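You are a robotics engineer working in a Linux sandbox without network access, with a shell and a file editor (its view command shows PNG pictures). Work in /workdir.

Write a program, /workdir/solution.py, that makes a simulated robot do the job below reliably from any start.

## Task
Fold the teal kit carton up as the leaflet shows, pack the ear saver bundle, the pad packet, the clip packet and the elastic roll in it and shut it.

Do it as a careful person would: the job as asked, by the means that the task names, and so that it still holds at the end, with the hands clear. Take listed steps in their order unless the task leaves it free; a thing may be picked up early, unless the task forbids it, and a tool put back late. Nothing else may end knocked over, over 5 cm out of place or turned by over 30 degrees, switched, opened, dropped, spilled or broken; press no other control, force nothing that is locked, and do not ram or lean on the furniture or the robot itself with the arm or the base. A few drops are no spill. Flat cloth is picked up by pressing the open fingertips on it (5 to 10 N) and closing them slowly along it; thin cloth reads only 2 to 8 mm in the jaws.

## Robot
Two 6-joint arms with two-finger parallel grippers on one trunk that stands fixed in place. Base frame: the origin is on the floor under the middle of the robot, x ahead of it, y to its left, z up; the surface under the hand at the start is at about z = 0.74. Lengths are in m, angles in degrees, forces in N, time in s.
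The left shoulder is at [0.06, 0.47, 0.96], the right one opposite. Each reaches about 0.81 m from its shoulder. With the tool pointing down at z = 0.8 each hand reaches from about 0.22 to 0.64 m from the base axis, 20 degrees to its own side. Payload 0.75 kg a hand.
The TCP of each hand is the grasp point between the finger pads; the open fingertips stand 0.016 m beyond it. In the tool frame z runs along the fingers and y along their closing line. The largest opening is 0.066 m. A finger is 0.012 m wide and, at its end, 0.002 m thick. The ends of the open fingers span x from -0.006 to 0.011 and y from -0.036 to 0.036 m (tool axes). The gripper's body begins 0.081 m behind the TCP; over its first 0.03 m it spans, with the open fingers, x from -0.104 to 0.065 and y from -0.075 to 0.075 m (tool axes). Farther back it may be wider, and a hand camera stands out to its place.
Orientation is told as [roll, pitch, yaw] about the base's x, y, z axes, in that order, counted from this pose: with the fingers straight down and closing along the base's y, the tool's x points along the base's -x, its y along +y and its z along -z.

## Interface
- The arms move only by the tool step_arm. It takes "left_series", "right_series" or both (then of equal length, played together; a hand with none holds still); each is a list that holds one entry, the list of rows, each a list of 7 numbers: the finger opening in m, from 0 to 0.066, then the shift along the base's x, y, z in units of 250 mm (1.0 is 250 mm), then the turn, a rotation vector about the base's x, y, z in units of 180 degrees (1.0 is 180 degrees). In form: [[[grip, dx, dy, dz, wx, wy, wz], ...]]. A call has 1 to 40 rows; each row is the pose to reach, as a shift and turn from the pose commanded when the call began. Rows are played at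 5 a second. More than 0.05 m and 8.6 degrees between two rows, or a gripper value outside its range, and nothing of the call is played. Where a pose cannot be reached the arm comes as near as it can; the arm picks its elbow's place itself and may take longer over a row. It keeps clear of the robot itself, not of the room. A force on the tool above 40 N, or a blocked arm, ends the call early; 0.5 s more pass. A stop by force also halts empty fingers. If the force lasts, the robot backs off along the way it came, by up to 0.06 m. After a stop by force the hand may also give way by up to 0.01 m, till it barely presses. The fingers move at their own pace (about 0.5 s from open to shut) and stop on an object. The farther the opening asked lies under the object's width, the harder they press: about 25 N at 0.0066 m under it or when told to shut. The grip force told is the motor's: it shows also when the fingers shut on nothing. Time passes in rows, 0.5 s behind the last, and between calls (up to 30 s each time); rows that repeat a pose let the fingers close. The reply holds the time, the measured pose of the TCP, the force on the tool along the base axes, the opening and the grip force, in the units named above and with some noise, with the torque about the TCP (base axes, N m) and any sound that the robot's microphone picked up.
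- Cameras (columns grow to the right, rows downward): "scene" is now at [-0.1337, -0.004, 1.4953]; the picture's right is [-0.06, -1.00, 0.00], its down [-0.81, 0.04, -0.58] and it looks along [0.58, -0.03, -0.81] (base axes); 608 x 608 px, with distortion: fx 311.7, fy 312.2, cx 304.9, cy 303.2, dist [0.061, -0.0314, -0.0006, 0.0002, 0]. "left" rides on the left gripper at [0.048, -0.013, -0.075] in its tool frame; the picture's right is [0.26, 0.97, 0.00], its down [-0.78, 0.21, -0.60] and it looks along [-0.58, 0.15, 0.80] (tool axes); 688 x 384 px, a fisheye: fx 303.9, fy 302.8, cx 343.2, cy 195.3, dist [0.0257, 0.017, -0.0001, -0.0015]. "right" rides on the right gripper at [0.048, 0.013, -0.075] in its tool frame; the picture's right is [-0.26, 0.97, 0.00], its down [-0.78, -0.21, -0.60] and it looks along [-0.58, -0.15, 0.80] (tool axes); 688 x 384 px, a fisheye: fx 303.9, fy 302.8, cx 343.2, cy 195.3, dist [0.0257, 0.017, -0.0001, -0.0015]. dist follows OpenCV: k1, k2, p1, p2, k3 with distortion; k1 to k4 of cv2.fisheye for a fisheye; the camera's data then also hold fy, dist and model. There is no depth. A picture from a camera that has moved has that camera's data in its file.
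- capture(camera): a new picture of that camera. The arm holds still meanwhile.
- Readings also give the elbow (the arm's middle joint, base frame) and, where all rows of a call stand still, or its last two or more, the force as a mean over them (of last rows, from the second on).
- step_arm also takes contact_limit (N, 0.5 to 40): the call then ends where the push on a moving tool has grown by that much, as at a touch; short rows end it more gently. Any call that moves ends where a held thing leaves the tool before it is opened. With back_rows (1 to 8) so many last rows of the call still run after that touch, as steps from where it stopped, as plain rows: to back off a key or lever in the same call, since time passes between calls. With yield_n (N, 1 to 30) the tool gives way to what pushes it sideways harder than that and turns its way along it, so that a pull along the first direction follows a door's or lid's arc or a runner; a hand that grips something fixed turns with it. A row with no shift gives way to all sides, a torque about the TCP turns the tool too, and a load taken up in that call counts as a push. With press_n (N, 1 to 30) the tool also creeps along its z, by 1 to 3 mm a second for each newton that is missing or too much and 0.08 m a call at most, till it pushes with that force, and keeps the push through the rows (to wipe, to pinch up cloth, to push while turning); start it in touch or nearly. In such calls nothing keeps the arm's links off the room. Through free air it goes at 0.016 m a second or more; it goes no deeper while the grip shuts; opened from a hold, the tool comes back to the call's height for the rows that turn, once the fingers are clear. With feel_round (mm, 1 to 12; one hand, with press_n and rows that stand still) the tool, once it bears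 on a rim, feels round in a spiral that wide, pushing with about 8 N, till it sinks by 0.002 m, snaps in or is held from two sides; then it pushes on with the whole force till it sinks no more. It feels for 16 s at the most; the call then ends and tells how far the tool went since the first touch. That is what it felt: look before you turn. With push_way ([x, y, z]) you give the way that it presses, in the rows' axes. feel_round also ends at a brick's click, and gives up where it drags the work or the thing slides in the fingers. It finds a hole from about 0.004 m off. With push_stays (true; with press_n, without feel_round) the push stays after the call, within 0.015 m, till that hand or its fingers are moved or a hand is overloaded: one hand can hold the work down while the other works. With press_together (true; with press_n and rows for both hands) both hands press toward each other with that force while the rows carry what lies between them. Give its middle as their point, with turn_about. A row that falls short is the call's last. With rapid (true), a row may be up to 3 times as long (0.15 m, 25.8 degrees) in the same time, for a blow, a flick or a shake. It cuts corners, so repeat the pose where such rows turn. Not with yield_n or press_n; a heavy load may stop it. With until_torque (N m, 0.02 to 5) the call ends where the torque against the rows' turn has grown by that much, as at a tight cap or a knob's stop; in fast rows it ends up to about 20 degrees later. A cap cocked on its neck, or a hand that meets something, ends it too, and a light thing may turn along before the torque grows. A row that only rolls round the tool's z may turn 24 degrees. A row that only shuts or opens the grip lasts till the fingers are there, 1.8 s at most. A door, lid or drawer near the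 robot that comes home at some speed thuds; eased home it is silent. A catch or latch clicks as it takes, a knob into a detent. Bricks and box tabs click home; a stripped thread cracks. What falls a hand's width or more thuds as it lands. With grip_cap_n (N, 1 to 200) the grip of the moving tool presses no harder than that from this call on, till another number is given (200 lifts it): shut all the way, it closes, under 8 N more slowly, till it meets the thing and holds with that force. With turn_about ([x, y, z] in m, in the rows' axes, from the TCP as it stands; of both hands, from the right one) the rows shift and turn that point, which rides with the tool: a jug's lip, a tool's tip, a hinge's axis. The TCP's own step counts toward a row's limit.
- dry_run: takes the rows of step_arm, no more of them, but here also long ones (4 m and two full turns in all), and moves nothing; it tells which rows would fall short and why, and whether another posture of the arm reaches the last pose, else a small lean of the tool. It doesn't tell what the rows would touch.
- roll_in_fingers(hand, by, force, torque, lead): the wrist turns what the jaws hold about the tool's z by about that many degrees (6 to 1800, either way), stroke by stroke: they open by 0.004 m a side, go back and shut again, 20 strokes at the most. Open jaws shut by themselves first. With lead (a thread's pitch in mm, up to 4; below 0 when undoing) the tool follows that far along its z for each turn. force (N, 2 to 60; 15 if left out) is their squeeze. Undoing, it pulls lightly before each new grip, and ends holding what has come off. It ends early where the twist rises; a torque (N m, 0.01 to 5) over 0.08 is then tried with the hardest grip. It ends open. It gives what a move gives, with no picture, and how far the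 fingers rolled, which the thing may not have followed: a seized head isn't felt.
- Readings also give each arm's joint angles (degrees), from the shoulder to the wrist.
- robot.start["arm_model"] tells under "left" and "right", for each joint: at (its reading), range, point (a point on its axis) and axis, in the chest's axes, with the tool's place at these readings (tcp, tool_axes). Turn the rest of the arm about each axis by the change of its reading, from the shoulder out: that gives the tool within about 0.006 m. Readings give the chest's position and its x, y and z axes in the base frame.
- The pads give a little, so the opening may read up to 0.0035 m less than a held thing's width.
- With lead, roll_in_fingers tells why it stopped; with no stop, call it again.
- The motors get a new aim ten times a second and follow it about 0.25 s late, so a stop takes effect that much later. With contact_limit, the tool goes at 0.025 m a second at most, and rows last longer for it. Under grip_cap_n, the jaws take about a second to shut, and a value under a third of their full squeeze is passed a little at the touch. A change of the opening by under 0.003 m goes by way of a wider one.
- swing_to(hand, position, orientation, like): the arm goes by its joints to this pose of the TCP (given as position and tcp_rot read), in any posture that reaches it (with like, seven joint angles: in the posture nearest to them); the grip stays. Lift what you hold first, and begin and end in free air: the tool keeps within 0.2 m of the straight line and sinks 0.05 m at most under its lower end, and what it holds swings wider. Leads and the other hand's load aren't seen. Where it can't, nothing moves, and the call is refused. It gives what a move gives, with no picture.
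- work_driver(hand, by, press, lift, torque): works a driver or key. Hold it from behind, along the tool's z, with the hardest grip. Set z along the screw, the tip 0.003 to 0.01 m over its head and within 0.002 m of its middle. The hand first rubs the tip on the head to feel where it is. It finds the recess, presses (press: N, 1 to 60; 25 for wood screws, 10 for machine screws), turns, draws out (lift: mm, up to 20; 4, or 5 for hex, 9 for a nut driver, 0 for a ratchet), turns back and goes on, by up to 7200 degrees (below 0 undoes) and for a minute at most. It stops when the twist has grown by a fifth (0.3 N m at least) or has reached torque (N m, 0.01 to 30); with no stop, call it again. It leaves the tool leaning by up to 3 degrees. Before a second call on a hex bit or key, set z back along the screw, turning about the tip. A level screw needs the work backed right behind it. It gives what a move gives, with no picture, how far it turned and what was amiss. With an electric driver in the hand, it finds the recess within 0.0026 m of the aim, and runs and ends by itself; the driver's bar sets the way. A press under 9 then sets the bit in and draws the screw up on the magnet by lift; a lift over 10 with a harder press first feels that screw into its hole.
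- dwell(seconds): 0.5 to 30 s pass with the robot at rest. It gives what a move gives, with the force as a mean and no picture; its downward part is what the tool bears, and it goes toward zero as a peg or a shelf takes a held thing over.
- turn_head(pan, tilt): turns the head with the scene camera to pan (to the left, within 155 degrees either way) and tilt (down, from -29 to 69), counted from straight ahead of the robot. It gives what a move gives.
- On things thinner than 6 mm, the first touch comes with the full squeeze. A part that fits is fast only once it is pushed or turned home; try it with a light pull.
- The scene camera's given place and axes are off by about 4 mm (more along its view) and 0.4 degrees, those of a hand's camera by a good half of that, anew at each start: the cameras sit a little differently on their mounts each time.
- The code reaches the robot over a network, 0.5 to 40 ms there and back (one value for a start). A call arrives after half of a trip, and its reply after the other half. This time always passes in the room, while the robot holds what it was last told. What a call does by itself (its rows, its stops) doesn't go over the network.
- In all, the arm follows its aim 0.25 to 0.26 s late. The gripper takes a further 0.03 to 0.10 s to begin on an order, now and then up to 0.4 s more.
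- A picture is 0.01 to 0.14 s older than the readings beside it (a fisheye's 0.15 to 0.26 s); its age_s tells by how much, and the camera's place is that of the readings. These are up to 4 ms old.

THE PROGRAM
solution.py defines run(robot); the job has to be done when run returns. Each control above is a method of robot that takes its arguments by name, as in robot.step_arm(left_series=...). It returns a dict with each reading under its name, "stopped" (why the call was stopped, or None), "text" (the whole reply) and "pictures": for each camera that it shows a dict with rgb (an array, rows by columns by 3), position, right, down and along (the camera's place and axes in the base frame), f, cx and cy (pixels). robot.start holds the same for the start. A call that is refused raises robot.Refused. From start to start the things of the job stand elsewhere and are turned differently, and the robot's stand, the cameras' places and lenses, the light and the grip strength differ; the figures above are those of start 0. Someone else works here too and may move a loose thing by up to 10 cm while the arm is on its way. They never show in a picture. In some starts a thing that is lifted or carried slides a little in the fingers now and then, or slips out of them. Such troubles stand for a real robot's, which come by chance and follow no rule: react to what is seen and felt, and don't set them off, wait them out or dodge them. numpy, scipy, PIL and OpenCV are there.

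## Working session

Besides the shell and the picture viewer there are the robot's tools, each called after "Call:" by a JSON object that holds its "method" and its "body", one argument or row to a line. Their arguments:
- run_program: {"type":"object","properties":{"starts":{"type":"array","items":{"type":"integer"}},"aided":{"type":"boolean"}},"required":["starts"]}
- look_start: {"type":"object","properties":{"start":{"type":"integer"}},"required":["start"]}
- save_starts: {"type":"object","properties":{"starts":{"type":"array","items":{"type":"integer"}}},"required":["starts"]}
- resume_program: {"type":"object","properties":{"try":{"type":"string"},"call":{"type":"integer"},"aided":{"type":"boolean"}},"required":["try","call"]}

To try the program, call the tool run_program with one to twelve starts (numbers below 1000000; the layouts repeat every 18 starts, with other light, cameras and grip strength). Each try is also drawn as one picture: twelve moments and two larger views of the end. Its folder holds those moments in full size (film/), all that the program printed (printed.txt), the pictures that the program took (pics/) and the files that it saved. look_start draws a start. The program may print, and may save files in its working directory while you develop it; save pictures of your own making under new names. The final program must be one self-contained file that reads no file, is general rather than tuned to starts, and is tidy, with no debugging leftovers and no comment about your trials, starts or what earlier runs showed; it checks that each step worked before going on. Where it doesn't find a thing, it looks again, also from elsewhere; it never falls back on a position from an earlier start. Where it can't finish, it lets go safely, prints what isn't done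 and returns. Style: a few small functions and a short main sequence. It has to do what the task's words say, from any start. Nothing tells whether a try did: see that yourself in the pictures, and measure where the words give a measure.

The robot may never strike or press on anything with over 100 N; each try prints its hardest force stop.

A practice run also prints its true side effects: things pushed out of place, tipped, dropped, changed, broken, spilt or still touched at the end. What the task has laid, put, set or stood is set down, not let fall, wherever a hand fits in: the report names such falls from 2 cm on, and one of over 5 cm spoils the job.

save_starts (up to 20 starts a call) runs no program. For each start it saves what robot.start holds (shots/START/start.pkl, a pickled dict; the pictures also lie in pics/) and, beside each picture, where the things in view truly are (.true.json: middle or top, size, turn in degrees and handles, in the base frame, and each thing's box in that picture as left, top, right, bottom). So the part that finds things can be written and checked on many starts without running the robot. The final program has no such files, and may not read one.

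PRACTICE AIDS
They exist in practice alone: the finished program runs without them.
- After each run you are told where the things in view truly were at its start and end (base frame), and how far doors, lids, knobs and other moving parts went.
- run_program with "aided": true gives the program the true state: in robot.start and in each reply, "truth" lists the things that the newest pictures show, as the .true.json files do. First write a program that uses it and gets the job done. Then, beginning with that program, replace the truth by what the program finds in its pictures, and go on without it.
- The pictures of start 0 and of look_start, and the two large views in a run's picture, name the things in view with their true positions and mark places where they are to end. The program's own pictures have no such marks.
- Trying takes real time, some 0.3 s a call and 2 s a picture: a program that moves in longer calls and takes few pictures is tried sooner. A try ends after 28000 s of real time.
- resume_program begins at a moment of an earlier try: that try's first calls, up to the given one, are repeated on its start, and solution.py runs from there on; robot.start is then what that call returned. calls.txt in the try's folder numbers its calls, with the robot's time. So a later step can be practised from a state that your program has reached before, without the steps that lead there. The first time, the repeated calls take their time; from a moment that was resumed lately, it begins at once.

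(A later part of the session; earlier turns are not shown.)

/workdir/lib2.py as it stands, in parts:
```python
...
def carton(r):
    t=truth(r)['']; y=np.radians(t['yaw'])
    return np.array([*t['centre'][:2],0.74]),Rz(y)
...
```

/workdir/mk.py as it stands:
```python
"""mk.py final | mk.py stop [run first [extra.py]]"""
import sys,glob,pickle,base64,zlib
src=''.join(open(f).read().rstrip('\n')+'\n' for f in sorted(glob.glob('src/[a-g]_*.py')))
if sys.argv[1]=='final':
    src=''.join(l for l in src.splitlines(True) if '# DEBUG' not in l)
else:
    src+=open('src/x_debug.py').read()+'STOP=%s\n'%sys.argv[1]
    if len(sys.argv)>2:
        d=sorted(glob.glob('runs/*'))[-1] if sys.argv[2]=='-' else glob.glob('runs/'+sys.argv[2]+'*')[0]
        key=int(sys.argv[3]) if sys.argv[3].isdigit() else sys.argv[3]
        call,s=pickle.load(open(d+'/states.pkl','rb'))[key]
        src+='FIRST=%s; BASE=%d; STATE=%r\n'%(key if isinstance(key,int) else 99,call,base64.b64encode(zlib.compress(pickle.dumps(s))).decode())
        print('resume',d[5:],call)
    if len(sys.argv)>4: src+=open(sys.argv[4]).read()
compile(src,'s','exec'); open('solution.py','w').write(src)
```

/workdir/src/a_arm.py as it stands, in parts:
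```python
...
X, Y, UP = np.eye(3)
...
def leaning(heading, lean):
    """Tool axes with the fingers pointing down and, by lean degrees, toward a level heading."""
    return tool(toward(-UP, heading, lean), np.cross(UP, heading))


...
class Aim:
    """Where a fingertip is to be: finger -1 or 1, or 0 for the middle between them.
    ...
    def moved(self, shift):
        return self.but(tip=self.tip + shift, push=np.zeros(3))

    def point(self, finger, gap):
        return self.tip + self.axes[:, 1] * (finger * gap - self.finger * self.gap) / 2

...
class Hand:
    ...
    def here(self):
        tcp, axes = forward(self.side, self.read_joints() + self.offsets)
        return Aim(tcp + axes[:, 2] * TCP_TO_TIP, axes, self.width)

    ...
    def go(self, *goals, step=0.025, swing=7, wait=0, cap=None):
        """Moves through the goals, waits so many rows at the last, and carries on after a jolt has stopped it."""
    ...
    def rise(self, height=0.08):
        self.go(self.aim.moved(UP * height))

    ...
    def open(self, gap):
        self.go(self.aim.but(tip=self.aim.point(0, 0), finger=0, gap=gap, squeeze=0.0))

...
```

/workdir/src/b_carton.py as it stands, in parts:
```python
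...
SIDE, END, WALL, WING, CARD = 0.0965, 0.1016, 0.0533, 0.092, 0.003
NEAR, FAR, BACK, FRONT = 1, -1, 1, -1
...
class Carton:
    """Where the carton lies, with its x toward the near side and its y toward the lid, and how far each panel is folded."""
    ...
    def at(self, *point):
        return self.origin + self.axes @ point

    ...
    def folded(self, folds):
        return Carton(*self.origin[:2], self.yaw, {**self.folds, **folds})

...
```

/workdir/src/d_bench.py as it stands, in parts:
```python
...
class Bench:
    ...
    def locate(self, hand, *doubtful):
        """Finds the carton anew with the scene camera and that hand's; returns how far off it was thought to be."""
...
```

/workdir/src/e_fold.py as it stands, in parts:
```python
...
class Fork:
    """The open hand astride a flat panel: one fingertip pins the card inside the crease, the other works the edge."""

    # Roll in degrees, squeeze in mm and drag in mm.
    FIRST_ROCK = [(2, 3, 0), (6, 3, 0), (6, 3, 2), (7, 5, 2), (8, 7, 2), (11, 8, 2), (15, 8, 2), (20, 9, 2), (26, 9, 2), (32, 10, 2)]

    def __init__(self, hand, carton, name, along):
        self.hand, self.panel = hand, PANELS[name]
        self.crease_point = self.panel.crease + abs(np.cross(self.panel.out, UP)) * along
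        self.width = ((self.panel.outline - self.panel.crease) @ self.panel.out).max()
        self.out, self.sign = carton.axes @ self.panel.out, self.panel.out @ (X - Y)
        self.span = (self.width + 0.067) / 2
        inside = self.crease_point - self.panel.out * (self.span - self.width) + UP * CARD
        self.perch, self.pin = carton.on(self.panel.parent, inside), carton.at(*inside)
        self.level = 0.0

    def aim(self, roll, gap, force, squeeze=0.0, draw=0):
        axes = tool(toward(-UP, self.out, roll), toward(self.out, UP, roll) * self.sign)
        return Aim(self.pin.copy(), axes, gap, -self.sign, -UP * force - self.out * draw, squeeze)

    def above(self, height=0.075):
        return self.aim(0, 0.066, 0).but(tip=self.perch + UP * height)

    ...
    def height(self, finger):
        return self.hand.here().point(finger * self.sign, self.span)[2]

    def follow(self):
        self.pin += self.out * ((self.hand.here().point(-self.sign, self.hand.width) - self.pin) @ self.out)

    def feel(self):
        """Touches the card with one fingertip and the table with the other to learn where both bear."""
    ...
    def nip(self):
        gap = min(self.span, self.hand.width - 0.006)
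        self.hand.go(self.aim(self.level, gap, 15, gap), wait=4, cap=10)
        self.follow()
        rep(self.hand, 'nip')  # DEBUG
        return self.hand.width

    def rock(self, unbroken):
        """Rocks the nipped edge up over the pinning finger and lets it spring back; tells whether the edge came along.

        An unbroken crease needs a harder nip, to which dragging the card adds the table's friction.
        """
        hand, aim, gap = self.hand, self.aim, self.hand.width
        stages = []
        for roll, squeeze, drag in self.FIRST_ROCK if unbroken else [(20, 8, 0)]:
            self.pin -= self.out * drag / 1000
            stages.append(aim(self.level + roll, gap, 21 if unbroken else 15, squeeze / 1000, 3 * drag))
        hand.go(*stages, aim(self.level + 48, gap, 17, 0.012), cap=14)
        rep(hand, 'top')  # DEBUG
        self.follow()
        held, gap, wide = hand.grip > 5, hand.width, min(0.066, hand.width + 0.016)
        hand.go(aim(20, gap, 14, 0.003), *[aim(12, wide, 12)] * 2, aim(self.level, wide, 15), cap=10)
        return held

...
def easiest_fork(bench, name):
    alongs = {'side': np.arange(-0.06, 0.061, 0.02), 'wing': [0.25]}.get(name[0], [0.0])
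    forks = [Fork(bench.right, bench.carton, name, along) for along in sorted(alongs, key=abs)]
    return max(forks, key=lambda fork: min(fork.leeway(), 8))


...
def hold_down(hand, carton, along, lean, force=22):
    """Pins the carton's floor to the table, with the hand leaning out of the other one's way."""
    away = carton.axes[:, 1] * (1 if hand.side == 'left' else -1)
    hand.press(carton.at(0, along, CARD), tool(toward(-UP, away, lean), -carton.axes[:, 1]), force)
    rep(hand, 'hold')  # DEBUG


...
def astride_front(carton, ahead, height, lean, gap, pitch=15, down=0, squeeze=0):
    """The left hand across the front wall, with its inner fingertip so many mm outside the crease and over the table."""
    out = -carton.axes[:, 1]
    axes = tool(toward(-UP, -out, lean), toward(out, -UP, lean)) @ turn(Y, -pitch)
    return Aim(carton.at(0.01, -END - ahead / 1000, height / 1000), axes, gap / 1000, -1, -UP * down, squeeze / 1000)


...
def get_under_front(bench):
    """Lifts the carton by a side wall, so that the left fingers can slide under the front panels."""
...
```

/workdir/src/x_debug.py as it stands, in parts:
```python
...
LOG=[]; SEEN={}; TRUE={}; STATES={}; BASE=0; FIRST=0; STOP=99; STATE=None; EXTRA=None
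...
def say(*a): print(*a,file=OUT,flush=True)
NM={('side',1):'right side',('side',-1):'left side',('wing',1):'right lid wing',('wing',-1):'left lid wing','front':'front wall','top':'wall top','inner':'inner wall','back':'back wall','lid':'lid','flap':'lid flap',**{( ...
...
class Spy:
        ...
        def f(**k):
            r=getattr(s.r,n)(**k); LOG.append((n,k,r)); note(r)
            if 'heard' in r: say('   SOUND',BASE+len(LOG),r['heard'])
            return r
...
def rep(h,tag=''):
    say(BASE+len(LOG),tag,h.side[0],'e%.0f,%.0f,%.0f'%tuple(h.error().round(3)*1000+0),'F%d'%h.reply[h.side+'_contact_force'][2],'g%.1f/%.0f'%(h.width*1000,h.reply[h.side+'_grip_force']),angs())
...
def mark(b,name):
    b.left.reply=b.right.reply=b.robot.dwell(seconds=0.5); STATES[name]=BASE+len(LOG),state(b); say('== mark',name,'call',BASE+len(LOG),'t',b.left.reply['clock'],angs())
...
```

```bash
cd /workdir && cat > ex.py <<'E'
def hs(f,tag): rep(f.hand,'%s pin %.1f out %.1f in %.1f a %.1f t%.1f'%(tag,(f.height(-1)-.74)*1e3,(f.hand.here().point(f.sign,f.hand.width)[2]-.74)*1e3,-(f.hand.here().point(-f.sign,f.hand.width)-f.ref-TRUE['']['centre'])@f.out*1e3,TRUE['left side']['now'],LOG[-1][2]['clock']-LOG[-2][2]['clock']-.2*len(LOG[-1][1]['right_series'][0])))
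def EXTRA(b):
    h=b.right; b.carton=Carton(.388,-.16,177.4,{('side',1):86}); N=('side',FAR)
    h.go(easiest_fork(b,N).above()); b.locate(h); f=easiest_fork(b,N); f.ref=b.carton.at(*f.crease_point)-TRUE['']['centre']; rel=f.pin-TRUE['']['centre']
    f.feel()
    for tag,rows in [('const',[(2,8,0),(6,8,0),(6,8,0),(7,8,0),(8,8,0),(12,8,0)]),('ramp',[(2,3,0),(6,3,0),(6,3,0),(7,5,0),(8,7,0),(12,8,0)]),
        ('ramp5',[(2,5,0),(6,5,0),(6,5,0),(7,6,0),(8,7,0),(12,8,0)]),('three',[(2,3,0),(6,3,0)]),
        ('const drag',[(2,8,0),(6,8,0),(6,8,2),(7,8,2),(8,8,2),(12,8,2)]),('const drag',[(5,8,0),(8,8,3),(10,8,3),(12,8,3)]),
        ('no drag 30',[(5,8,0),(30,8,0)]),('drag 30',[(5,8,0),(8,8,3),(10,8,3),(12,8,3),(18,8,2),(24,8,2),(30,8,2)])]:
        gap=f.nip(); st=[]
        for r,sq,d in rows: f.pin-=f.out*d/1000; st.append(f.aim(f.level+r,gap,21,sq/1000,6*(d>0)))
        h.go(*st,cap=14); hs(f,'%s %.1f'%(tag,gap*1000))
        f.follow(); h.go(f.aim(2,.066,5),f.aim(2,.066,0).moved(UP*.003))
        f.pin[:2]=(rel+TRUE['']['centre'])[:2]
        h.go(f.aim(2,.066,0).moved(UP*.003),f.aim(f.level+1,.066,15),step=.003)
E
python3 mk.py 0 054 3 ex.py
```

```text
resume 054_start108 59
```

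Call:
{"method": "resume_program", "body": {
  "try": "054_start108",
  "call": 88,
  "aided": true
}}

```text
start 108: the program ran to its end; ended at 241 s after 41 calls; force stops 0; side effects: kit box is still touched; picture: runs/062_start108/film.png
truly, at the start (base frame, m): teal kit carton middle [0.444, -0.228, 0.741], turned 170.0 degrees; ear saver bundle middle [0.297, 0.033, 0.75], turned 141.0 degrees; teal kit carton inside top [0.444, -0.23, 0.743], turned 170.0 degrees; pad packet middle [0.518, 0.07, 0.751], turned 31.0 degrees; clip packet middle [0.508, 0.167, 0.751], turned -26.0 degrees; elastic roll middle [0.254, 0.193, 0.75], turned -111.0 degrees; wide pad middle [0.245, 0.28, 0.749], turned -85.0 degrees; shield visor middle [0.499, 0.39, 0.82], turned -93.0 degrees; chin guard middle [0.391, 0.39, 0.747], turned -88.0 degrees; wide pad middle [0.245, 0.35, 0.749], turned -88.0 degrees; teal kit carton inner wall middle [0.478, -0.044, 0.741], turned to 0.0 degrees (shut 90.0, open 0.0); teal kit carton right side middle [0.323, -0.206, 0.741], turned to 0.0 degrees (shut 90.0, open 0.0); teal kit carton right front ear middle [0.346, -0.081, 0.741], turned to -0.0 degrees (shut 90.0, open 0.0); teal kit carton wall top middle [0.472, -0.073, 0.741], turned to -0.0 degrees (shut 90.0, open 0.0); temple pad middle [0.3, 0.415, 0.749], turned -86.0 degrees; teal kit carton front wall middle [0.467, -0.102, 0.741], turned to -0.0 degrees (shut 90.0, open 0.0)
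truly, at the end (base frame, m): teal kit carton middle [0.315, -0.165, 0.741], turned 177.0 degrees; ear saver bundle middle [0.31, 0.185, 0.75], turned 91.0 degrees; teal kit carton inside top [0.315, -0.167, 0.743], turned 177.0 degrees; pad packet middle [0.443, 0.189, 0.751], turned -90.0 degrees; clip packet middle [0.508, 0.167, 0.751], turned -26.0 degrees; elastic roll middle [0.254, 0.193, 0.75], turned -111.0 degrees; teal kit carton left side middle [0.437, -0.171, 0.747], turned to 12.5 degrees (shut 90.0, open 0.0); teal kit carton left back ear middle [0.431, -0.299, 0.747], turned to 0.2 degrees (shut 90.0, open 0.0); teal kit carton left front ear middle [0.443, -0.044, 0.747], turned to 0.4 degrees (shut 90.0, open 0.0); teal kit carton back wall middle [0.308, -0.293, 0.741], turned to 0.1 degrees (shut 90.0, open 0.0); teal kit carton front wall middle [0.321, -0.037, 0.742], turned to 0.2 degrees (shut 90.0, open 0.0); teal kit carton wall top middle [0.322, -0.007, 0.742], turned to -0.1 degrees (shut 90.0, open 0.0); temple pad middle [0.3, 0.415, 0.749], turned -86.0 degrees; teal kit carton right side middle [0.216, -0.161, 0.768], turned to 85.0 degrees (shut 90.0, open 0.0); teal kit carton inner wall middle [0.324, 0.022, 0.742], turned to -0.0 degrees (shut 90.0, open 0.0); wide pad middle [0.245, 0.42, 0.749], turned -94.0 degrees
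truly, parts that move: teal kit carton inner wall turns from 90 (shut) to 0 (open) degrees: 0 at the start, 0 to 0 on the way, -0 at the end; teal kit carton right side turns from 90 (shut) to 0 (open) degrees: 0 at the start, 0 to 86.1 on the way, 85 at the end; teal kit carton right front ear turns from 90 (shut) to 0 (open) degrees: -0 at the start, -0 to -0 on the way, -0 at the end; teal kit carton wall top turns from 90 (shut) to 0 (open) degrees: -0 at the start, -0.1 to -0 on the way, -0.1 at the end; teal kit carton front wall turns from 90 (shut) to 0 (open) degrees: -0 at the start, -0 to 0.4 on the way, 0.2 at the end; teal kit carton left side turns from 90 (shut) to 0 (open) degrees: 0.3 at the start, 0 to 35.3 on the way, 12.5 at the end; teal kit carton left front ear turns from 90 (shut) to 0 (open) degrees: 0.5 at the start, 0.4 to 0.6 on the way, 0.4 at the end; teal kit carton left back ear turns from 90 (shut) to 0 (open) degrees: 0.2 at the start, 0.2 to 0.3 on the way, 0.2 at the end
```

```bash
cd /workdir && cat $(ls -d runs/*|tail -1)/out.txt
```

```text
64 see 389,-160/177.4 err -4,-2/-0.6
68 table 0.2 card 2.6 level -2.4 r e-1,-1,0 F10 g65.8/0 rs=86 C394,-158,741/178/0
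69 nip r e0,-1,0 F9 g58.5/9 
70 const 58.5 pin 2.2 out 11.7 in 6.5 a 13.1 t1.0 r e-2,-2,0 F16 g56.7/13 ls=13 C392,-159,741/178/0
73 nip r e-1,0,0 F10 g59.0/9 ls=0 C390,-159,741/178/0
74 ramp 59.0 pin 2.5 out 11.9 in 7.3 a 13.7 t0.6 r e-3,-2,0 F16 g57.7/12 ls=14 C388,-159,741/178/0
77 nip r e-1,-1,0 F9 g59.5/10 ls=0 
78 ramp5 59.5 pin 2.5 out 11.9 in 6.1 a 13.2 t0.5 r e-2,-2,0 F16 g56.4/11 ls=13 C384,-160,741/177/0
81 nip r e-1,-1,0 F13 g59.3/9 ls=0 C382,-160,741/177/0
82 three 59.3 pin 2.7 out 6.3 in 7.7 a 7.1 t0.5 r e-2,-2,0 F14 g58.8/8 ls=7 
85 nip r e-1,-1,0 F10 g58.5/8 ls=0 C380,-161,741/177/0
86 const drag 58.5 pin 2.2 out 10.7 in 3.7 a 0.1 t1.1 r e-7,-3,0 F18 g52.3/0 C364,-162,741/177/0
89 nip r e-1,0,0 F9 g59.0/8 C362,-161,741/177/0
90 const drag 59.0 pin 2.1 out 11.3 in 3.4 a 0.3 t1.2 r e-5,-3,0 F18 g54.6/0 C346,-163,741/177/0
93 nip r e-1,-1,0 F10 g58.8/9 C344,-162,741/178/0
94 no drag 30 58.8 pin 1.0 out 26.1 in 4.0 a 5.5 t1.3 r e-4,-2,-1 F14 g49.7/0 ls=6 C341,-164,741/177/0
97 nip r e-1,-1,0 F10 g58.2/8 C339,-164,741/177/0
98 drag 30 58.2 pin 1.3 out 26.7 in 1.5 a 35.3 t0.5 r e-4,-4,-1 F19 g50.7/2 ls=35 C317,-166,741/177/0
```

```bash
cd /workdir && python3 - <<'E'
p='src/e_fold.py'; s=open(p).read()
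a=s.index('    # Roll in degrees, squeeze'); b=s.index('    def __init__')
s=s[:a]+s[b:]
a=s.index('    def rock(self'); b=s.index("        rep(hand, 'top')")
s=s[:a]+'''    def rock(self, unbroken):
        """Rocks the nipped edge up over the pinning finger and lets it spring back; tells whether the edge came along.

        An unbroken crease needs the hardest nip, so there the jaws keep closing and make the pinning finger slide.
        """
        hand, aim, gap = self.hand, self.aim, self.hand.width
        if unbroken:
            gaps = np.linspace(gap, min(gap, self.width) - 0.002, 6)
            stages = [aim(self.level + roll, gap, 22, 0.0045) for roll, gap in zip(range(4, 30, 5), gaps)]
            hand.go(*stages, aim(self.level + 48, gaps[-1], 17, 0.006), cap=200)
        else:
            hand.go(aim(self.level + 20, gap, 15, 0.008), aim(self.level + 48, gap, 16, 0.013), cap=14)
'''+s[b:]
open(p,'w').write(s)
E
cat > ex.py <<'E'
def EXTRA(b):
    left=b.left
    get_under_front(b); b.locate(b.right); carton=b.carton
    mark(b,'under')
    hold_down(b.right, carton, 0.04, 28, 25)
    for stage in [(96, 30, 45, 0, 0), (85, 48, 45, 0, 0), (60, 55, 45, 0, 0), (32, 70, 45, 20, 0), (8, 78, 45, 50, 0),
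        (-10, 75, 45, 62, 0), (-28, 66, 42, 66, 5), (-40, 56, 35, 66, 10, 6), (-42, 44, 22, 60, 15, 10),
        (-36, 30, 10, 48, 15, 10), (-26, 18, 0, 32, 15, 8), (-17, 8, 0, 22, 15, 4)]:
        left.go(astride_front(carton,*stage), step=0.008, swing=4, cap=27); rep(left,str(stage[:4]))
E
python3 mk.py 5 054 3 ex.py
```

```text
resume 054_start108 59
```

Call:
{"method": "resume_program", "body": {
  "try": "054_start108",
  "call": 59,
  "aided": true
}}

```text
start 108: the program ran to its end; ended at 410 s after 183 calls; force stops 2, the hardest at 40 N; side effects: none; picture: runs/063_start108/film.png
truly, at the start (base frame, m): teal kit carton middle [0.444, -0.228, 0.741], turned 170.0 degrees; ear saver bundle middle [0.297, 0.033, 0.75], turned 141.0 degrees; teal kit carton inside top [0.444, -0.23, 0.743], turned 170.0 degrees; pad packet middle [0.518, 0.07, 0.751], turned 31.0 degrees; clip packet middle [0.508, 0.167, 0.751], turned -26.0 degrees; elastic roll middle [0.254, 0.193, 0.75], turned -111.0 degrees; wide pad middle [0.245, 0.28, 0.749], turned -85.0 degrees; shield visor middle [0.499, 0.39, 0.82], turned -93.0 degrees; chin guard middle [0.391, 0.39, 0.747], turned -88.0 degrees; wide pad middle [0.245, 0.35, 0.749], turned -88.0 degrees; teal kit carton inner wall middle [0.478, -0.044, 0.741], turned to 0.0 degrees (shut 90.0, open 0.0); teal kit carton right side middle [0.323, -0.206, 0.741], turned to 0.0 degrees (shut 90.0, open 0.0); teal kit carton right front ear middle [0.346, -0.081, 0.741], turned to -0.0 degrees (shut 90.0, open 0.0); teal kit carton wall top middle [0.472, -0.073, 0.741], turned to -0.0 degrees (shut 90.0, open 0.0); temple pad middle [0.3, 0.415, 0.749], turned -86.0 degrees; teal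 kit carton front wall middle [0.467, -0.102, 0.741], turned to -0.0 degrees (shut 90.0, open 0.0)
truly, at the end (base frame, m): teal kit carton middle [0.347, -0.159, 0.741], turned 176.0 degrees; ear saver bundle middle [0.31, 0.185, 0.75], turned 91.0 degrees; teal kit carton inside top [0.347, -0.16, 0.743], turned 176.0 degrees; pad packet middle [0.443, 0.189, 0.751], turned -90.0 degrees; clip packet middle [0.508, 0.167, 0.751], turned -26.0 degrees; elastic roll middle [0.254, 0.193, 0.75], turned -111.0 degrees; teal kit carton left side middle [0.47, -0.167, 0.742], turned to 0.4 degrees (shut 90.0, open 0.0); teal kit carton left back ear middle [0.462, -0.294, 0.742], turned to 0.5 degrees (shut 90.0, open 0.0); teal kit carton left front ear middle [0.478, -0.039, 0.742], turned to 0.4 degrees (shut 90.0, open 0.0); teal kit carton back wall middle [0.339, -0.287, 0.741], turned to -0.0 degrees (shut 90.0, open 0.0); teal kit carton front wall middle [0.355, -0.031, 0.742], turned to 0.3 degrees (shut 90.0, open 0.0); temple pad middle [0.3, 0.415, 0.749], turned -86.0 degrees; teal kit carton wall top middle [0.357, -0.001, 0.742], turned to -0.1 degrees (shut 90.0, open 0.0); wide pad middle [0.245, 0.42, 0.749], turned -94.0 degrees; temple pad middle [0.3, 0.48, 0.749], turned -93.0 degrees; wide pad middle [0.245, 0.35, 0.749], turned -88.0 degrees
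truly, parts that move: teal kit carton inner wall turns from 90 (shut) to 0 (open) degrees: 0 at the start, -0.1 to 0 on the way, -0.1 at the end; teal kit carton right side turns from 90 (shut) to 0 (open) degrees: 0 at the start, 0 to 145.3 on the way, 82.7 at the end; teal kit carton right front ear turns from 90 (shut) to 0 (open) degrees: -0 at the start, -21.2 to 0.4 on the way, -9.9 at the end; teal kit carton wall top turns from 90 (shut) to 0 (open) degrees: -0 at the start, -0.1 to -0 on the way, -0.1 at the end; teal kit carton front wall turns from 90 (shut) to 0 (open) degrees: -0 at the start, -0 to 0.5 on the way, 0.3 at the end; teal kit carton right lid wing turns from 90 (shut) to 0 (open) degrees: 0 at the start, 0 to 0 on the way, 0 at the end; teal kit carton right back ear turns from 90 (shut) to 0 (open) degrees: 0 at the start, -21.3 to 0.8 on the way, -10 at the end; teal kit carton back wall turns from 90 (shut) to 0 (open) degrees: -0 at the start, -0 to 0.2 on the way, -0 at the end
```

```bash
cd /workdir && cat $(ls -d runs/*|tail -1)/out.txt
```

```text
64 see 438,-231/168.9 err -6,-3/-1.1 rs=-0(0)
68 table 0.8 card 2.8 level -2.7 r e-2,-2,0 F12 g66.0/0 C444,-228,741/170/0
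69 nip r e-4,-1,0 F16 g56.9/9 
STOP 12 stopped in row 7 (right hand): the force on the tool passed its limit at 40 N (t
73 top r e-2,-1,-1 F11 g43.7/0 C447,-229,741/169/0
76 rest r e0,-1,-1 F-5 g65.5/0 
79 see 441,-230/169.3 err -5,-2/-0.7 rs=-0(0)
83 table 0.6 card 2.6 level -2.6 r e-2,-1,0 F13 g65.5/0 
84 nip r e-3,-1,0 F14 g55.9/9 
85 top r e-1,0,-2 F12 g43.4/0 rs=2 
88 rest r e0,-1,-2 F-3 g66.0/0 
91 see 442,-231/169.0 err -5,-3/-1.0 rs=2(2)
95 table 0.9 card 2.9 level -2.6 r e-2,-1,0 F8 g66.0/0 
96 nip r e-3,-1,0 F10 g59.3/9 
STOP 12 stopped in row 4 (right hand): the force on the tool passed its limit at 40 N (t
100 top r e-3,-2,-2 F12 g43.7/0 rs=4 
103 rest r e1,0,-1 F-1 g65.8/0 C447,-227,741/170/0
106 see 442,-230/169.3 err -5,-3/-0.7 rs=3(4)
110 table 0.6 card 2.7 level -2.7 r e-2,-1,0 F10 g65.5/0 
111 nip r e-3,-1,0 F13 g58.5/10 
112 top r e-3,-1,-2 F12 g43.7/0 rs=2 C449,-228,741/170/0
115 rest r e0,-1,-1 F-2 g65.5/0 
118 see 443,-230/169.5 err -5,-2/-0.5 rs=2(2)
122 table 0.5 card 2.7 level -2.8 r e-2,-1,0 F14 g65.3/0 
123 nip r e-3,-1,0 F11 g59.0/8 
124 top r e-3,0,1 F17 g49.4/13 rs=50 C451,-228,741/170/0
126 nip r e-1,-2,0 F14 g48.1/2 rs=22 C445,-227,742/171/0
127 top r e2,-2,0 F14 g44.2/12 rs=70 
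129 nip r e2,-2,1 F10 g38.5/8 rs=36 C441,-226,741/171/0
STOP 9 stopped in row 9 (right hand): the held thing left the tool; the commanded pose 
133 top r e2,-2,-3 F12 g25.5/4 rs=101 C435,-227,741/170/0
STOP 12 stopped in row 4 (right hand): the held thing left the tool; the commanded pose 
138 face r e-4,0,1 F11 g1.8/33 rs=134 C430,-225,741/170/0
140 carried r e3,0,4 F2 g1.8/33 rs=89 C387,-160,741/178/0
144 over r e-2,1,4 F15 g21.8/6 rbe=-21 rs=145 rfe=-21 C389,-156,741/178/0
146 rest r e0,0,-2 F-1 g60.3/0 rbe=-10 rs=84 rfe=-10 C390,-158,741/178/0
149 see 385,-159/177.4 err -5,-1/-0.6 ls=1(0) rbe=1(-10) rfe=1(-10)
153 table 0.1 card 2.6 level -2.5 r e-2,-1,0 F12 g65.8/0 
154 nip r e-1,-1,0 F9 g59.8/8 
155 top r e-3,-3,-2 F13 g43.7/0 C384,-159,741/177/0
158 rest r e-1,-1,-1 F-3 g65.5/0 
161 see 378,-160/177.3 err -5,-2/-0.7 rs=90(84) ls=1(0) rbe=1(-10) rfe=1(-10)
165 table -0.1 card 2.5 level -2.5 r e-1,-1,0 F12 g65.5/0 
166 nip r e-1,-1,0 F11 g59.8/9 
167 top r e-3,-3,-1 F16 g44.2/0 C377,-160,741/178/0
170 rest r e0,0,-2 F-2 g66.0/0 
173 see 373,-160/177.3 err -5,-1/-0.7 rs=90(84) ls=1(0) rbe=1(-10) rfe=1(-10)
177 table -0.1 card 2.5 level -2.6 r e-2,-2,0 F11 g65.8/0 
178 nip r e-1,-2,0 F10 g60.1/9 
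179 top r e-3,-3,-1 F14 g43.7/0 C373,-159,741/177/0
182 rest r e-1,0,-1 F-3 g65.8/0 
185 see 369,-160/176.7 err -5,-2/-0.3 rs=90(83) ls=1(0) rbe=1(-10) rfe=1(-10)
189 table -0.1 card 2.5 level -2.7 r e-2,-1,0 F12 g65.5/0 
190 nip r e0,-1,0 F10 g59.5/8 C375,-158,741/177/0
191 top r e-3,-3,-2 F14 g43.7/0 C367,-159,741/177/0
194 rest r e-1,0,-1 F0 g66.0/0 
197 see 363,-160/176.7 err -5,-1/-0.3 rs=90(83) ls=1(0) rbe=1(-10) rfe=1(-10)
201 table -0.0 card 2.6 level -3.0 r e-2,-1,0 F10 g65.8/0 
202 nip r e0,-1,0 F10 g57.5/8 C369,-159,741/177/0
203 top r e-3,-3,-2 F15 g44.5/0 C362,-159,741/177/0
206 rest r e-1,-1,-1 F-2 g66.0/0 
209 see 358,-160/176.5 err -5,-1/-0.5 rs=90(83) ls=1(0) rbe=1(-10) rfe=1(-10)
213 table 0.2 card 2.5 level -2.4 r e-2,-1,0 F12 g65.8/0 
214 nip r e-1,-1,0 F11 g60.1/8 C364,-158,741/177/0
215 top r e-2,-2,-2 F15 g43.7/0 C358,-159,741/177/0
218 rest r e0,-1,-2 F0 g65.8/0 
221 see 352,-161/176.4 err -5,-2/-0.6 rs=90(83) ls=1(0) rbe=1(-10) rfe=1(-10)
225 table 0.2 card 2.7 level -2.7 r e-2,-1,0 F11 g65.8/0 
226 nip r e-1,-1,0 F10 g59.3/8 
227 top r e-3,-3,-2 F14 g43.9/0 rs=83 C349,-160,741/176/0
230 rest r e-1,-1,-1 F-3 g65.8/0 
233 see 344,-161/176.0 err -6,-2/-1.0 rs=90(83) ls=1(0) rbe=1(-10) rfe=1(-10)
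237 table -0.1 card 2.8 level -2.8 r e-2,-1,0 F12 g65.8/0 
238 nip r e0,-2,0 F10 g58.8/8 
239 top r e-3,-2,-2 F13 g43.7/0 C345,-160,741/176/0
242 rest r e0,-1,-1 F-3 g66.0/0 C347,-159,741/176/0
FAILED a panel would not come up
```

```bash
cd /workdir && cat > ex.py <<'E'
VAR='S'
def hs(f,tag,N):
    h=f.hand; a=TRUE[NM[N]]['now']; o,p=h.here().point(f.sign,h.width),h.here().point(-f.sign,h.width)
    say(tag,'pin %.1f in %.1f a %.1f slip %.1f g%.1f/%.0f F%d'%((p[2]-.74)*1e3,-(p-f.ref-TRUE['']['centre'])@f.out*1e3,a,(o[2]-.74-(f.width-.002)*np.sin(np.radians(a)))*1e3,h.width*1e3,h.grip,h.reply['right_contact_force'][2]))
def EXTRA(b):
    global rep
    h=b.right; rep=lambda *a:0
    for N in [('side',FAR),('wing',FAR),'flap',('side',NEAR)]:
        h.go(easiest_fork(b,N).above()); b.locate(h); f=easiest_fork(b,N); f.ref=b.carton.at(*f.crease_point)-TRUE['']['centre']
        f.feel(); gap=f.nip(); hs(f,str(N),N); st=[]
        if VAR=='S':
            st=[f.aim(f.level+r,gap,21,.01) for r in (3,7,10,12,14,16,18,20,22,24,26)]
        else:
            for r in (0,0,0,2,4.5,7,10,12,14,16,18,20,23,26):
                f.pin-=f.out*.0016; st.append(f.aim(f.level+r,gap,21,.012 if r else .004,5))
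        h.go(*st,cap=13); hs(f,'   26',N)
        h.go(f.aim(f.level+48,h.width,17,.008),swing=4); hs(f,'   48',N)
        f.follow(); h.go(f.aim(20,h.width,14,.003),*[f.aim(12,.066,12)]*2,f.aim(0,.066,0).moved(UP*.003)); h.rise(.07)
        b.carton=b.carton.folded({N:TRUE[NM[N]]['now']})
E
python3 mk.py 0 054 3 ex.py
```

```text
resume 054_start108 59
```

Call:
{"method": "resume_program", "body": {
  "try": "054_start108",
  "call": 59,
  "aided": true
}}

```text
start 108: the program ran to its end; ended at 148 s after 42 calls; force stops 0; side effects: none; picture: runs/064_start108/film.png
truly, at the start (base frame, m): teal kit carton middle [0.444, -0.228, 0.741], turned 170.0 degrees; ear saver bundle middle [0.297, 0.033, 0.75], turned 141.0 degrees; teal kit carton inside top [0.444, -0.23, 0.743], turned 170.0 degrees; pad packet middle [0.518, 0.07, 0.751], turned 31.0 degrees; clip packet middle [0.508, 0.167, 0.751], turned -26.0 degrees; elastic roll middle [0.254, 0.193, 0.75], turned -111.0 degrees; wide pad middle [0.245, 0.28, 0.749], turned -85.0 degrees; shield visor middle [0.499, 0.39, 0.82], turned -93.0 degrees; chin guard middle [0.391, 0.39, 0.747], turned -88.0 degrees; wide pad middle [0.245, 0.35, 0.749], turned -88.0 degrees; teal kit carton inner wall middle [0.478, -0.044, 0.741], turned to 0.0 degrees (shut 90.0, open 0.0); teal kit carton right side middle [0.323, -0.206, 0.741], turned to 0.0 degrees (shut 90.0, open 0.0); teal kit carton right front ear middle [0.346, -0.081, 0.741], turned to -0.0 degrees (shut 90.0, open 0.0); teal kit carton wall top middle [0.472, -0.073, 0.741], turned to -0.0 degrees (shut 90.0, open 0.0); temple pad middle [0.3, 0.415, 0.749], turned -86.0 degrees; teal kit carton front wall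 middle [0.467, -0.102, 0.741], turned to -0.0 degrees (shut 90.0, open 0.0)
truly, at the end (base frame, m): teal kit carton middle [0.44, -0.229, 0.742], turned 169.0 degrees; ear saver bundle middle [0.31, 0.185, 0.75], turned 91.0 degrees; teal kit carton inside top [0.439, -0.231, 0.743], turned 169.0 degrees; pad packet middle [0.443, 0.189, 0.751], turned -90.0 degrees; clip packet middle [0.508, 0.167, 0.751], turned -26.0 degrees; elastic roll middle [0.254, 0.193, 0.75], turned -111.0 degrees; teal kit carton left lid wing middle [0.501, -0.501, 0.744], turned to 7.6 degrees (shut 90.0, open 0.0); teal kit carton lid middle [0.391, -0.476, 0.741], turned to 0.0 degrees (shut 90.0, open 0.0); teal kit carton left back ear middle [0.536, -0.378, 0.742], turned to 0.1 degrees (shut 90.0, open 0.0); teal kit carton lid flap middle [0.369, -0.592, 0.742], turned to 0.1 degrees (shut 90.0, open 0.0); teal kit carton back wall middle [0.415, -0.355, 0.742], turned to -0.0 degrees (shut 90.0, open 0.0); teal kit carton right lid wing middle [0.28, -0.457, 0.741], turned to 0.0 degrees (shut 90.0, open 0.0); temple pad middle [0.3, 0.415, 0.749], turned -86.0 degrees; wide pad middle [0.245, 0.42, 0.749], turned -94.0 degrees; temple pad middle [0.3, 0.48, 0.749], turned -93.0 degrees; wide pad middle [0.245, 0.35, 0.749], turned -88.0 degrees
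truly, parts that move: teal kit carton inner wall turns from 90 (shut) to 0 (open) degrees: 0 at the start, 0 to 0 on the way, -0 at the end; teal kit carton right side turns from 90 (shut) to 0 (open) degrees: 0 at the start, 0 to 0.1 on the way, 0.1 at the end; teal kit carton right front ear turns from 90 (shut) to 0 (open) degrees: -0 at the start, -0 to -0 on the way, -0 at the end; teal kit carton wall top turns from 90 (shut) to 0 (open) degrees: -0 at the start, -0 to -0 on the way, 0 at the end; teal kit carton front wall turns from 90 (shut) to 0 (open) degrees: -0 at the start, -0 to 0.3 on the way, 0.3 at the end; teal kit carton right lid wing turns from 90 (shut) to 0 (open) degrees: 0 at the start, 0 to 0 on the way, 0 at the end; teal kit carton right back ear turns from 90 (shut) to 0 (open) degrees: 0 at the start, 0 to 0 on the way, 0 at the end; teal kit carton left side turns from 90 (shut) to 0 (open) degrees: 0 at the start, 0 to 1.1 on the way, 1.1 at the end
```

```bash
cd /workdir && cat $(ls -d runs/*|tail -1)/out.txt; sed -i "s/^VAR='S'/VAR='O'/" ex.py; python3 mk.py 0 054 3 ex.py
```

```text
64 see 438,-231/168.9 err -6,-3/-1.1
('side', -1) pin 2.1 in 9.4 a 0.0 slip -0.5 g61.1/10 F11
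   26 pin 2.7 in 7.4 a 1.0 slip 21.4 g50.4/0 F17
   48 pin 3.2 in 8.2 a 1.0 slip 31.2 g40.8/0 F12
76 see 436,-232/168.4 err -6,-5/-0.6
('wing', -1) pin 2.3 in 13.1 a 0.1 slip -0.5 g57.7/9 F12
   26 pin 2.7 in 12.1 a 7.6 slip 14.8 g46.8/0 F17
STOP 8 row 2 (row 2: the arm can't take that pose from this posture; short by 0.007 m a
   48 pin 2.9 in 13.0 a 7.6 slip 23.1 g37.2/0 F14
STOP 12 row 3 (row 3: the arm can't take that pose from this posture; short by 0.004 m a
STOP 11 row 1 (row 1: the arm can't take that pose from this posture; short by 0.006 m a
STOP 11 row 1 (row 1: the arm can't take that pose from this posture; short by 0.007 m a
STOP 11 row 1 (row 1: the arm can't take that pose from this posture; short by 0.007 m a
STOP 11 row 1 (row 1: the arm can't take that pose from this posture; short by 0.007 m a
FAILED the right arm is blocked
resume 054_start108 59
```

Call:
{"method": "resume_program", "body": {
  "try": "054_start108",
  "call": 59,
  "aided": true
}}

```text
start 108: the program ran to its end; ended at 152 s after 42 calls; force stops 0; side effects: kit box lid is still touched; picture: runs/065_start108/film.png
truly, at the start (base frame, m): teal kit carton middle [0.444, -0.228, 0.741], turned 170.0 degrees; ear saver bundle middle [0.297, 0.033, 0.75], turned 141.0 degrees; teal kit carton inside top [0.444, -0.23, 0.743], turned 170.0 degrees; pad packet middle [0.518, 0.07, 0.751], turned 31.0 degrees; clip packet middle [0.508, 0.167, 0.751], turned -26.0 degrees; elastic roll middle [0.254, 0.193, 0.75], turned -111.0 degrees; wide pad middle [0.245, 0.28, 0.749], turned -85.0 degrees; shield visor middle [0.499, 0.39, 0.82], turned -93.0 degrees; chin guard middle [0.391, 0.39, 0.747], turned -88.0 degrees; wide pad middle [0.245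, 0.35, 0.749], turned -88.0 degrees; teal kit carton inner wall middle [0.478, -0.044, 0.741], turned to 0.0 degrees (shut 90.0, open 0.0); teal kit carton right side middle [0.323, -0.206, 0.741], turned to 0.0 degrees (shut 90.0, open 0.0); teal kit carton right front ear middle [0.346, -0.081, 0.741], turned to -0.0 degrees (shut 90.0, open 0.0); teal kit carton wall top middle [0.472, -0.073, 0.741], turned to -0.0 degrees (shut 90.0, open 0.0); temple pad middle [0.3, 0.415, 0.749], turned -86.0 degrees; teal kit carton front wall middle [0.467, -0.102, 0.741], turned to -0.0 degrees (shut 90.0, open 0.0)
truly, at the end (base frame, m): teal kit carton middle [0.384, -0.219, 0.742], turned 168.0 degrees; ear saver bundle middle [0.31, 0.185, 0.75], turned 91.0 degrees; teal kit carton inside top [0.384, -0.221, 0.743], turned 168.0 degrees; pad packet middle [0.443, 0.189, 0.751], turned -90.0 degrees; clip packet middle [0.508, 0.167, 0.751], turned -26.0 degrees; elastic roll middle [0.254, 0.193, 0.75], turned -111.0 degrees; teal kit carton left lid wing middle [0.442, -0.492, 0.745], turned to 8.3 degrees (shut 90.0, open 0.0); teal kit carton lid middle [0.332, -0.465, 0.741], turned to 0.0 degrees (shut 90.0, open 0.0); teal kit carton left back ear middle [0.478, -0.369, 0.742], turned to 0.3 degrees (shut 90.0, open 0.0); teal kit carton back wall middle [0.358, -0.345, 0.742], turned to -0.0 degrees (shut 90.0, open 0.0); teal kit carton lid flap middle [0.308, -0.581, 0.742], turned to 0.3 degrees (shut 90.0, open 0.0); temple pad middle [0.3, 0.415, 0.749], turned -86.0 degrees; teal kit carton right lid wing middle [0.221, -0.445, 0.742], turned to 0.4 degrees (shut 90.0, open 0.0); wide pad middle [0.245, 0.42, 0.749], turned -94.0 degrees; temple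 pad middle [0.3, 0.48, 0.749], turned -93.0 degrees; wide pad middle [0.245, 0.35, 0.749], turned -88.0 degrees
truly, parts that move: teal kit carton inner wall turns from 90 (shut) to 0 (open) degrees: 0 at the start, 0 to 0 on the way, -0 at the end; teal kit carton right side turns from 90 (shut) to 0 (open) degrees: 0 at the start, 0 to 0.1 on the way, 0.1 at the end; teal kit carton right front ear turns from 90 (shut) to 0 (open) degrees: -0 at the start, -0 to -0 on the way, -0 at the end; teal kit carton wall top turns from 90 (shut) to 0 (open) degrees: -0 at the start, -0.1 to -0 on the way, -0.1 at the end; teal kit carton front wall turns from 90 (shut) to 0 (open) degrees: -0 at the start, -0 to 0.3 on the way, 0.3 at the end; teal kit carton right lid wing turns from 90 (shut) to 0 (open) degrees: 0 at the start, 0 to 0.4 on the way, 0.4 at the end; teal kit carton right back ear turns from 90 (shut) to 0 (open) degrees: 0 at the start, 0 to 0 on the way, 0 at the end; teal kit carton left side turns from 90 (shut) to 0 (open) degrees: 0 at the start, 0 to 0.3 on the way, 0.3 at the end
```

```bash
cd /workdir && cat $(ls -d runs/*|tail -1)/out.txt
```

```text
64 see 439,-231/168.9 err -5,-3/-1.1
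('side', -1) pin 1.9 in 8.2 a -0.0 slip -0.8 g60.1/8 F13
   26 pin 2.6 in 0.4 a 0.1 slip 20.8 g47.3/0 F17
   48 pin 3.4 in 1.6 a 0.1 slip 29.6 g37.4/0 F12
76 see 408,-228/169.0 err -6,-4/-1.0
('wing', -1) pin 2.4 in 13.1 a 0.1 slip -0.3 g57.7/9 F11
   26 pin 3.6 in 10.2 a 8.3 slip 14.5 g44.5/0 F13
STOP 8 row 1 (row 1: the arm can't take that pose from this posture; short by 0.007 m a
   48 pin 2.9 in 11.9 a 8.3 slip 21.7 g35.9/0 F16
STOP 12 row 4 (row 4: the arm can't take that pose from this posture; short by 0.011 m a
STOP 10 row 1 (row 1: the arm can't take that pose from this posture; short by 0.007 m a
STOP 10 row 1 (row 1: the arm can't take that pose from this posture; short by 0.008 m a
STOP 10 row 1 (row 1: the arm can't take that pose from this posture; short by 0.008 m a
STOP 10 row 1 (row 1: the arm can't take that pose from this posture; short by 0.008 m a
FAILED the right arm is blocked
```

```bash
cd /workdir && cat > ex.py <<'E'
def hs(f,tag,N):
    h=f.hand; a=TRUE[NM[N]]['now']; o,p=h.here().point(f.sign,h.width),h.here().point(-f.sign,h.width)
    say(tag,'pin %.1f in %.1f a %.1f slip %.1f g%.1f/%.0f F%d'%((p[2]-.74)*1e3,-(p-f.ref-TRUE['']['centre'])@f.out*1e3,a,(o[2]-.74-(f.width-.001)*np.sin(np.radians(a)))*1e3,h.width*1e3,h.grip,h.reply['right_contact_force'][2]))
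def slide(b,place):
    h=b.right
    def on(c,F): return Aim(c.at(0,.03,CARD),leaning(-c.axes[:,1],0),.066,push=-UP*F)
    h.go(on(b.carton,0).moved(UP*.07),on(b.carton,0).moved(UP*.006)); h.go(on(b.carton,12),step=.003); h.go(on(place,12),step=.012,swing=3); h.rise(.07); b.carton=place.folded(b.carton.folds); say('slid',place.origin,place.yaw)
def EXTRA(b):
    global rep
    h=b.right; rep=lambda *a:0
    for N,P in [(('side',NEAR),(.4,-.17)),(('side',FAR),(.42,-.15)),(('wing',FAR),(.42,-.12)),(('wing',NEAR),(.42,-.12)),('flap',(.4,-.17))]:
        slide(b,Carton(*P))
        h.go(easiest_fork(b,N).above()); b.locate(h); f=easiest_fork(b,N); f.ref=b.carton.at(*f.crease_point)-TRUE['']['centre']
        f.feel(); gap=f.nip(); hs(f,str(N),N); st=[]
        for r,d in [(0,2),(0,4),(2,5),(5,5),(8,5),(11,5),(14,5),(17,5),(20,5),(23,5),(26,5)]:
            f.pin-=f.out*d/1000; st.append(f.aim(f.level+r,gap,21,.005+r*.00012 if r else .002,5))
        h.go(*st,cap=200); hs(f,'   26',N)
        f.follow(); h.go(f.aim(20,h.width,14,.003),*[f.aim(12,.066,12)]*2,f.aim(0,.066,0).moved(UP*.003)); h.rise(.07)
        b.carton=b.carton.folded({N:TRUE[NM[N]]['now']}); b.locate(h); say(TRUE[NM[N]]['now'])
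E
python3 mk.py 0 054 3 ex.py
```

```text
resume 054_start108 59
```

Call:
{"method": "resume_program", "body": {
  "try": "054_start108",
  "call": 59,
  "aided": true
}}

```text
start 108: the program ran to its end; ended at 232 s after 87 calls; force stops 0; side effects: none; picture: runs/066_start108/film.png
truly, at the start (base frame, m): teal kit carton middle [0.444, -0.228, 0.741], turned 170.0 degrees; ear saver bundle middle [0.297, 0.033, 0.75], turned 141.0 degrees; teal kit carton inside top [0.444, -0.23, 0.743], turned 170.0 degrees; pad packet middle [0.518, 0.07, 0.751], turned 31.0 degrees; clip packet middle [0.508, 0.167, 0.751], turned -26.0 degrees; elastic roll middle [0.254, 0.193, 0.75], turned -111.0 degrees; wide pad middle [0.245, 0.28, 0.749], turned -85.0 degrees; shield visor middle [0.499, 0.39, 0.82], turned -93.0 degrees; chin guard middle [0.391, 0.39, 0.747], turned -88.0 degrees; wide pad middle [0.245, 0.35, 0.749], turned -88.0 degrees; teal kit carton inner wall middle [0.478, -0.044, 0.741], turned to 0.0 degrees (shut 90.0, open 0.0); teal kit carton right side middle [0.323, -0.206, 0.741], turned to 0.0 degrees (shut 90.0, open 0.0); teal kit carton right front ear middle [0.346, -0.081, 0.741], turned to -0.0 degrees (shut 90.0, open 0.0); teal kit carton wall top middle [0.472, -0.073, 0.741], turned to -0.0 degrees (shut 90.0, open 0.0); temple pad middle [0.3, 0.415, 0.749], turned -86.0 degrees; teal kit carton front wall middle [0.467, -0.102, 0.741], turned to -0.0 degrees (shut 90.0, open 0.0)
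truly, at the end (base frame, m): teal kit carton middle [0.418, -0.105, 0.742], turned 179.0 degrees; ear saver bundle middle [0.31, 0.185, 0.75], turned 91.0 degrees; teal kit carton inside top [0.418, -0.107, 0.743], turned 179.0 degrees; pad packet middle [0.443, 0.189, 0.751], turned -90.0 degrees; clip packet middle [0.508, 0.167, 0.751], turned -26.0 degrees; elastic roll middle [0.254, 0.193, 0.75], turned -111.0 degrees; teal kit carton lid flap middle [0.414, -0.474, 0.746], turned to 10.9 degrees (shut 90.0, open 0.0); teal kit carton lid middle [0.415, -0.356, 0.741], turned to 0.2 degrees (shut 90.0, open 0.0); teal kit carton right lid wing middle [0.302, -0.358, 0.745], turned to 10.0 degrees (shut 90.0, open 0.0); teal kit carton left lid wing middle [0.528, -0.361, 0.742], turned to 0.5 degrees (shut 90.0, open 0.0); temple pad middle [0.3, 0.415, 0.749], turned -86.0 degrees; wide pad middle [0.245, 0.42, 0.749], turned -94.0 degrees; temple pad middle [0.3, 0.48, 0.749], turned -93.0 degrees; wide pad middle [0.245, 0.35, 0.749], turned -88.0 degrees; chin guard middle [0.391, 0.39, 0.747], turned -88.0 degrees; wide pad middle [0.245, 0.49, 0.749], turned -87.0 degrees
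truly, parts that move: teal kit carton inner wall turns from 90 (shut) to 0 (open) degrees: 0 at the start, 0 to 0 on the way, -0 at the end; teal kit carton right side turns from 90 (shut) to 0 (open) degrees: 0 at the start, 0 to 0.4 on the way, 0.4 at the end; teal kit carton right front ear turns from 90 (shut) to 0 (open) degrees: -0 at the start, -0 to 0.3 on the way, 0.2 at the end; teal kit carton wall top turns from 90 (shut) to 0 (open) degrees: -0 at the start, -0 to -0 on the way, -0 at the end; teal kit carton front wall turns from 90 (shut) to 0 (open) degrees: -0 at the start, -0 to 0.5 on the way, 0 at the end; teal kit carton right lid wing turns from 90 (shut) to 0 (open) degrees: 0 at the start, 0 to 30.1 on the way, 10 at the end; teal kit carton right back ear turns from 90 (shut) to 0 (open) degrees: 0 at the start, 0 to 0.5 on the way, 0.4 at the end; teal kit carton back wall turns from 90 (shut) to 0 (open) degrees: -0 at the start, -0.1 to 0.1 on the way, -0.1 at the end
```

```bash
cd /workdir && cat $(ls -d runs/*|tail -1)/out.txt
```

```text
slid [ 0.4  -0.17  0.74] 180.0
68 see 411,-179/175.2 err -5,-2/-0.8
('side', 1) pin 3.2 in 4.4 a -0.0 slip 0.8 g58.5/10 F14
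   26 pin 3.7 in 4.3 a 0.4 slip 22.7 g48.9/0 F13
78 see 456,-184/173.4 err -5,-3/-0.6
0.4
slid [ 0.42 -0.15  0.74] 180.0
85 see 428,-159/177.0 err -5,-2/-1.0
('side', -1) pin 2.3 in 7.7 a 0.0 slip -0.1 g59.3/8 F10
   26 pin 2.8 in 5.7 a 0.2 slip 21.9 g49.4/0 F18
95 see 374,-156/176.5 err -6,-1/-0.5
0.3
slid [ 0.42 -0.12  0.74] 180.0
102 see 419,-125/176.7 err -4,-4/-0.3
('wing', -1) pin 2.3 in 13.1 a 0.2 slip -0.4 g55.9/9 F11
   26 pin 2.9 in 20.7 a 0.2 slip 21.3 g47.1/0 F14
112 see 372,-121/174.1 err -5,-3/-0.9
0.2
slid [ 0.42 -0.12  0.74] 180.0
119 see 415,-115/175.0 err -5,-4/-1.0
('wing', 1) pin 2.3 in 9.1 a 0.4 slip -0.3 g54.6/9 F14
   26 pin 2.7 in 7.8 a 30.1 slip 0.0 g49.9/10 F15
129 see 466,-118/175.4 err -4,-5/-0.6
9.9
slid [ 0.4  -0.17  0.74] 180.0
136 see 411,-161/178.6 err -6,-4/-0.4
flap pin 2.2 in 11.0 a 0.4 slip -0.5 g55.4/9 F11
   26 pin 2.8 in 9.9 a 32.1 slip 0.4 g50.7/7 F15
146 see 413,-110/178.7 err -5,-5/-0.3
10.9
```

```bash
cd /workdir && python3 - <<'E'
s=open('ex.py').read()
s=s.replace("f.feel(); gap=f.nip(); hs","f.feel(); gap=f.width+.003; h.go(f.aim(f.level,gap,18,.005),wait=3,cap=14); hs").replace(".005+r*.00012 if r else .002",".01 if r else .005").replace("h.go(*st,cap=200)","h.go(*st)").replace("; say('slid',place.origin,place.yaw)","").replace("rep=lambda *a:0","rep=report=lambda *a:0").replace("global rep","global rep,report")
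open('ex.py','w').write(s)
E
python3 mk.py 0 054 3 ex.py
```

```text
resume 054_start108 59
```

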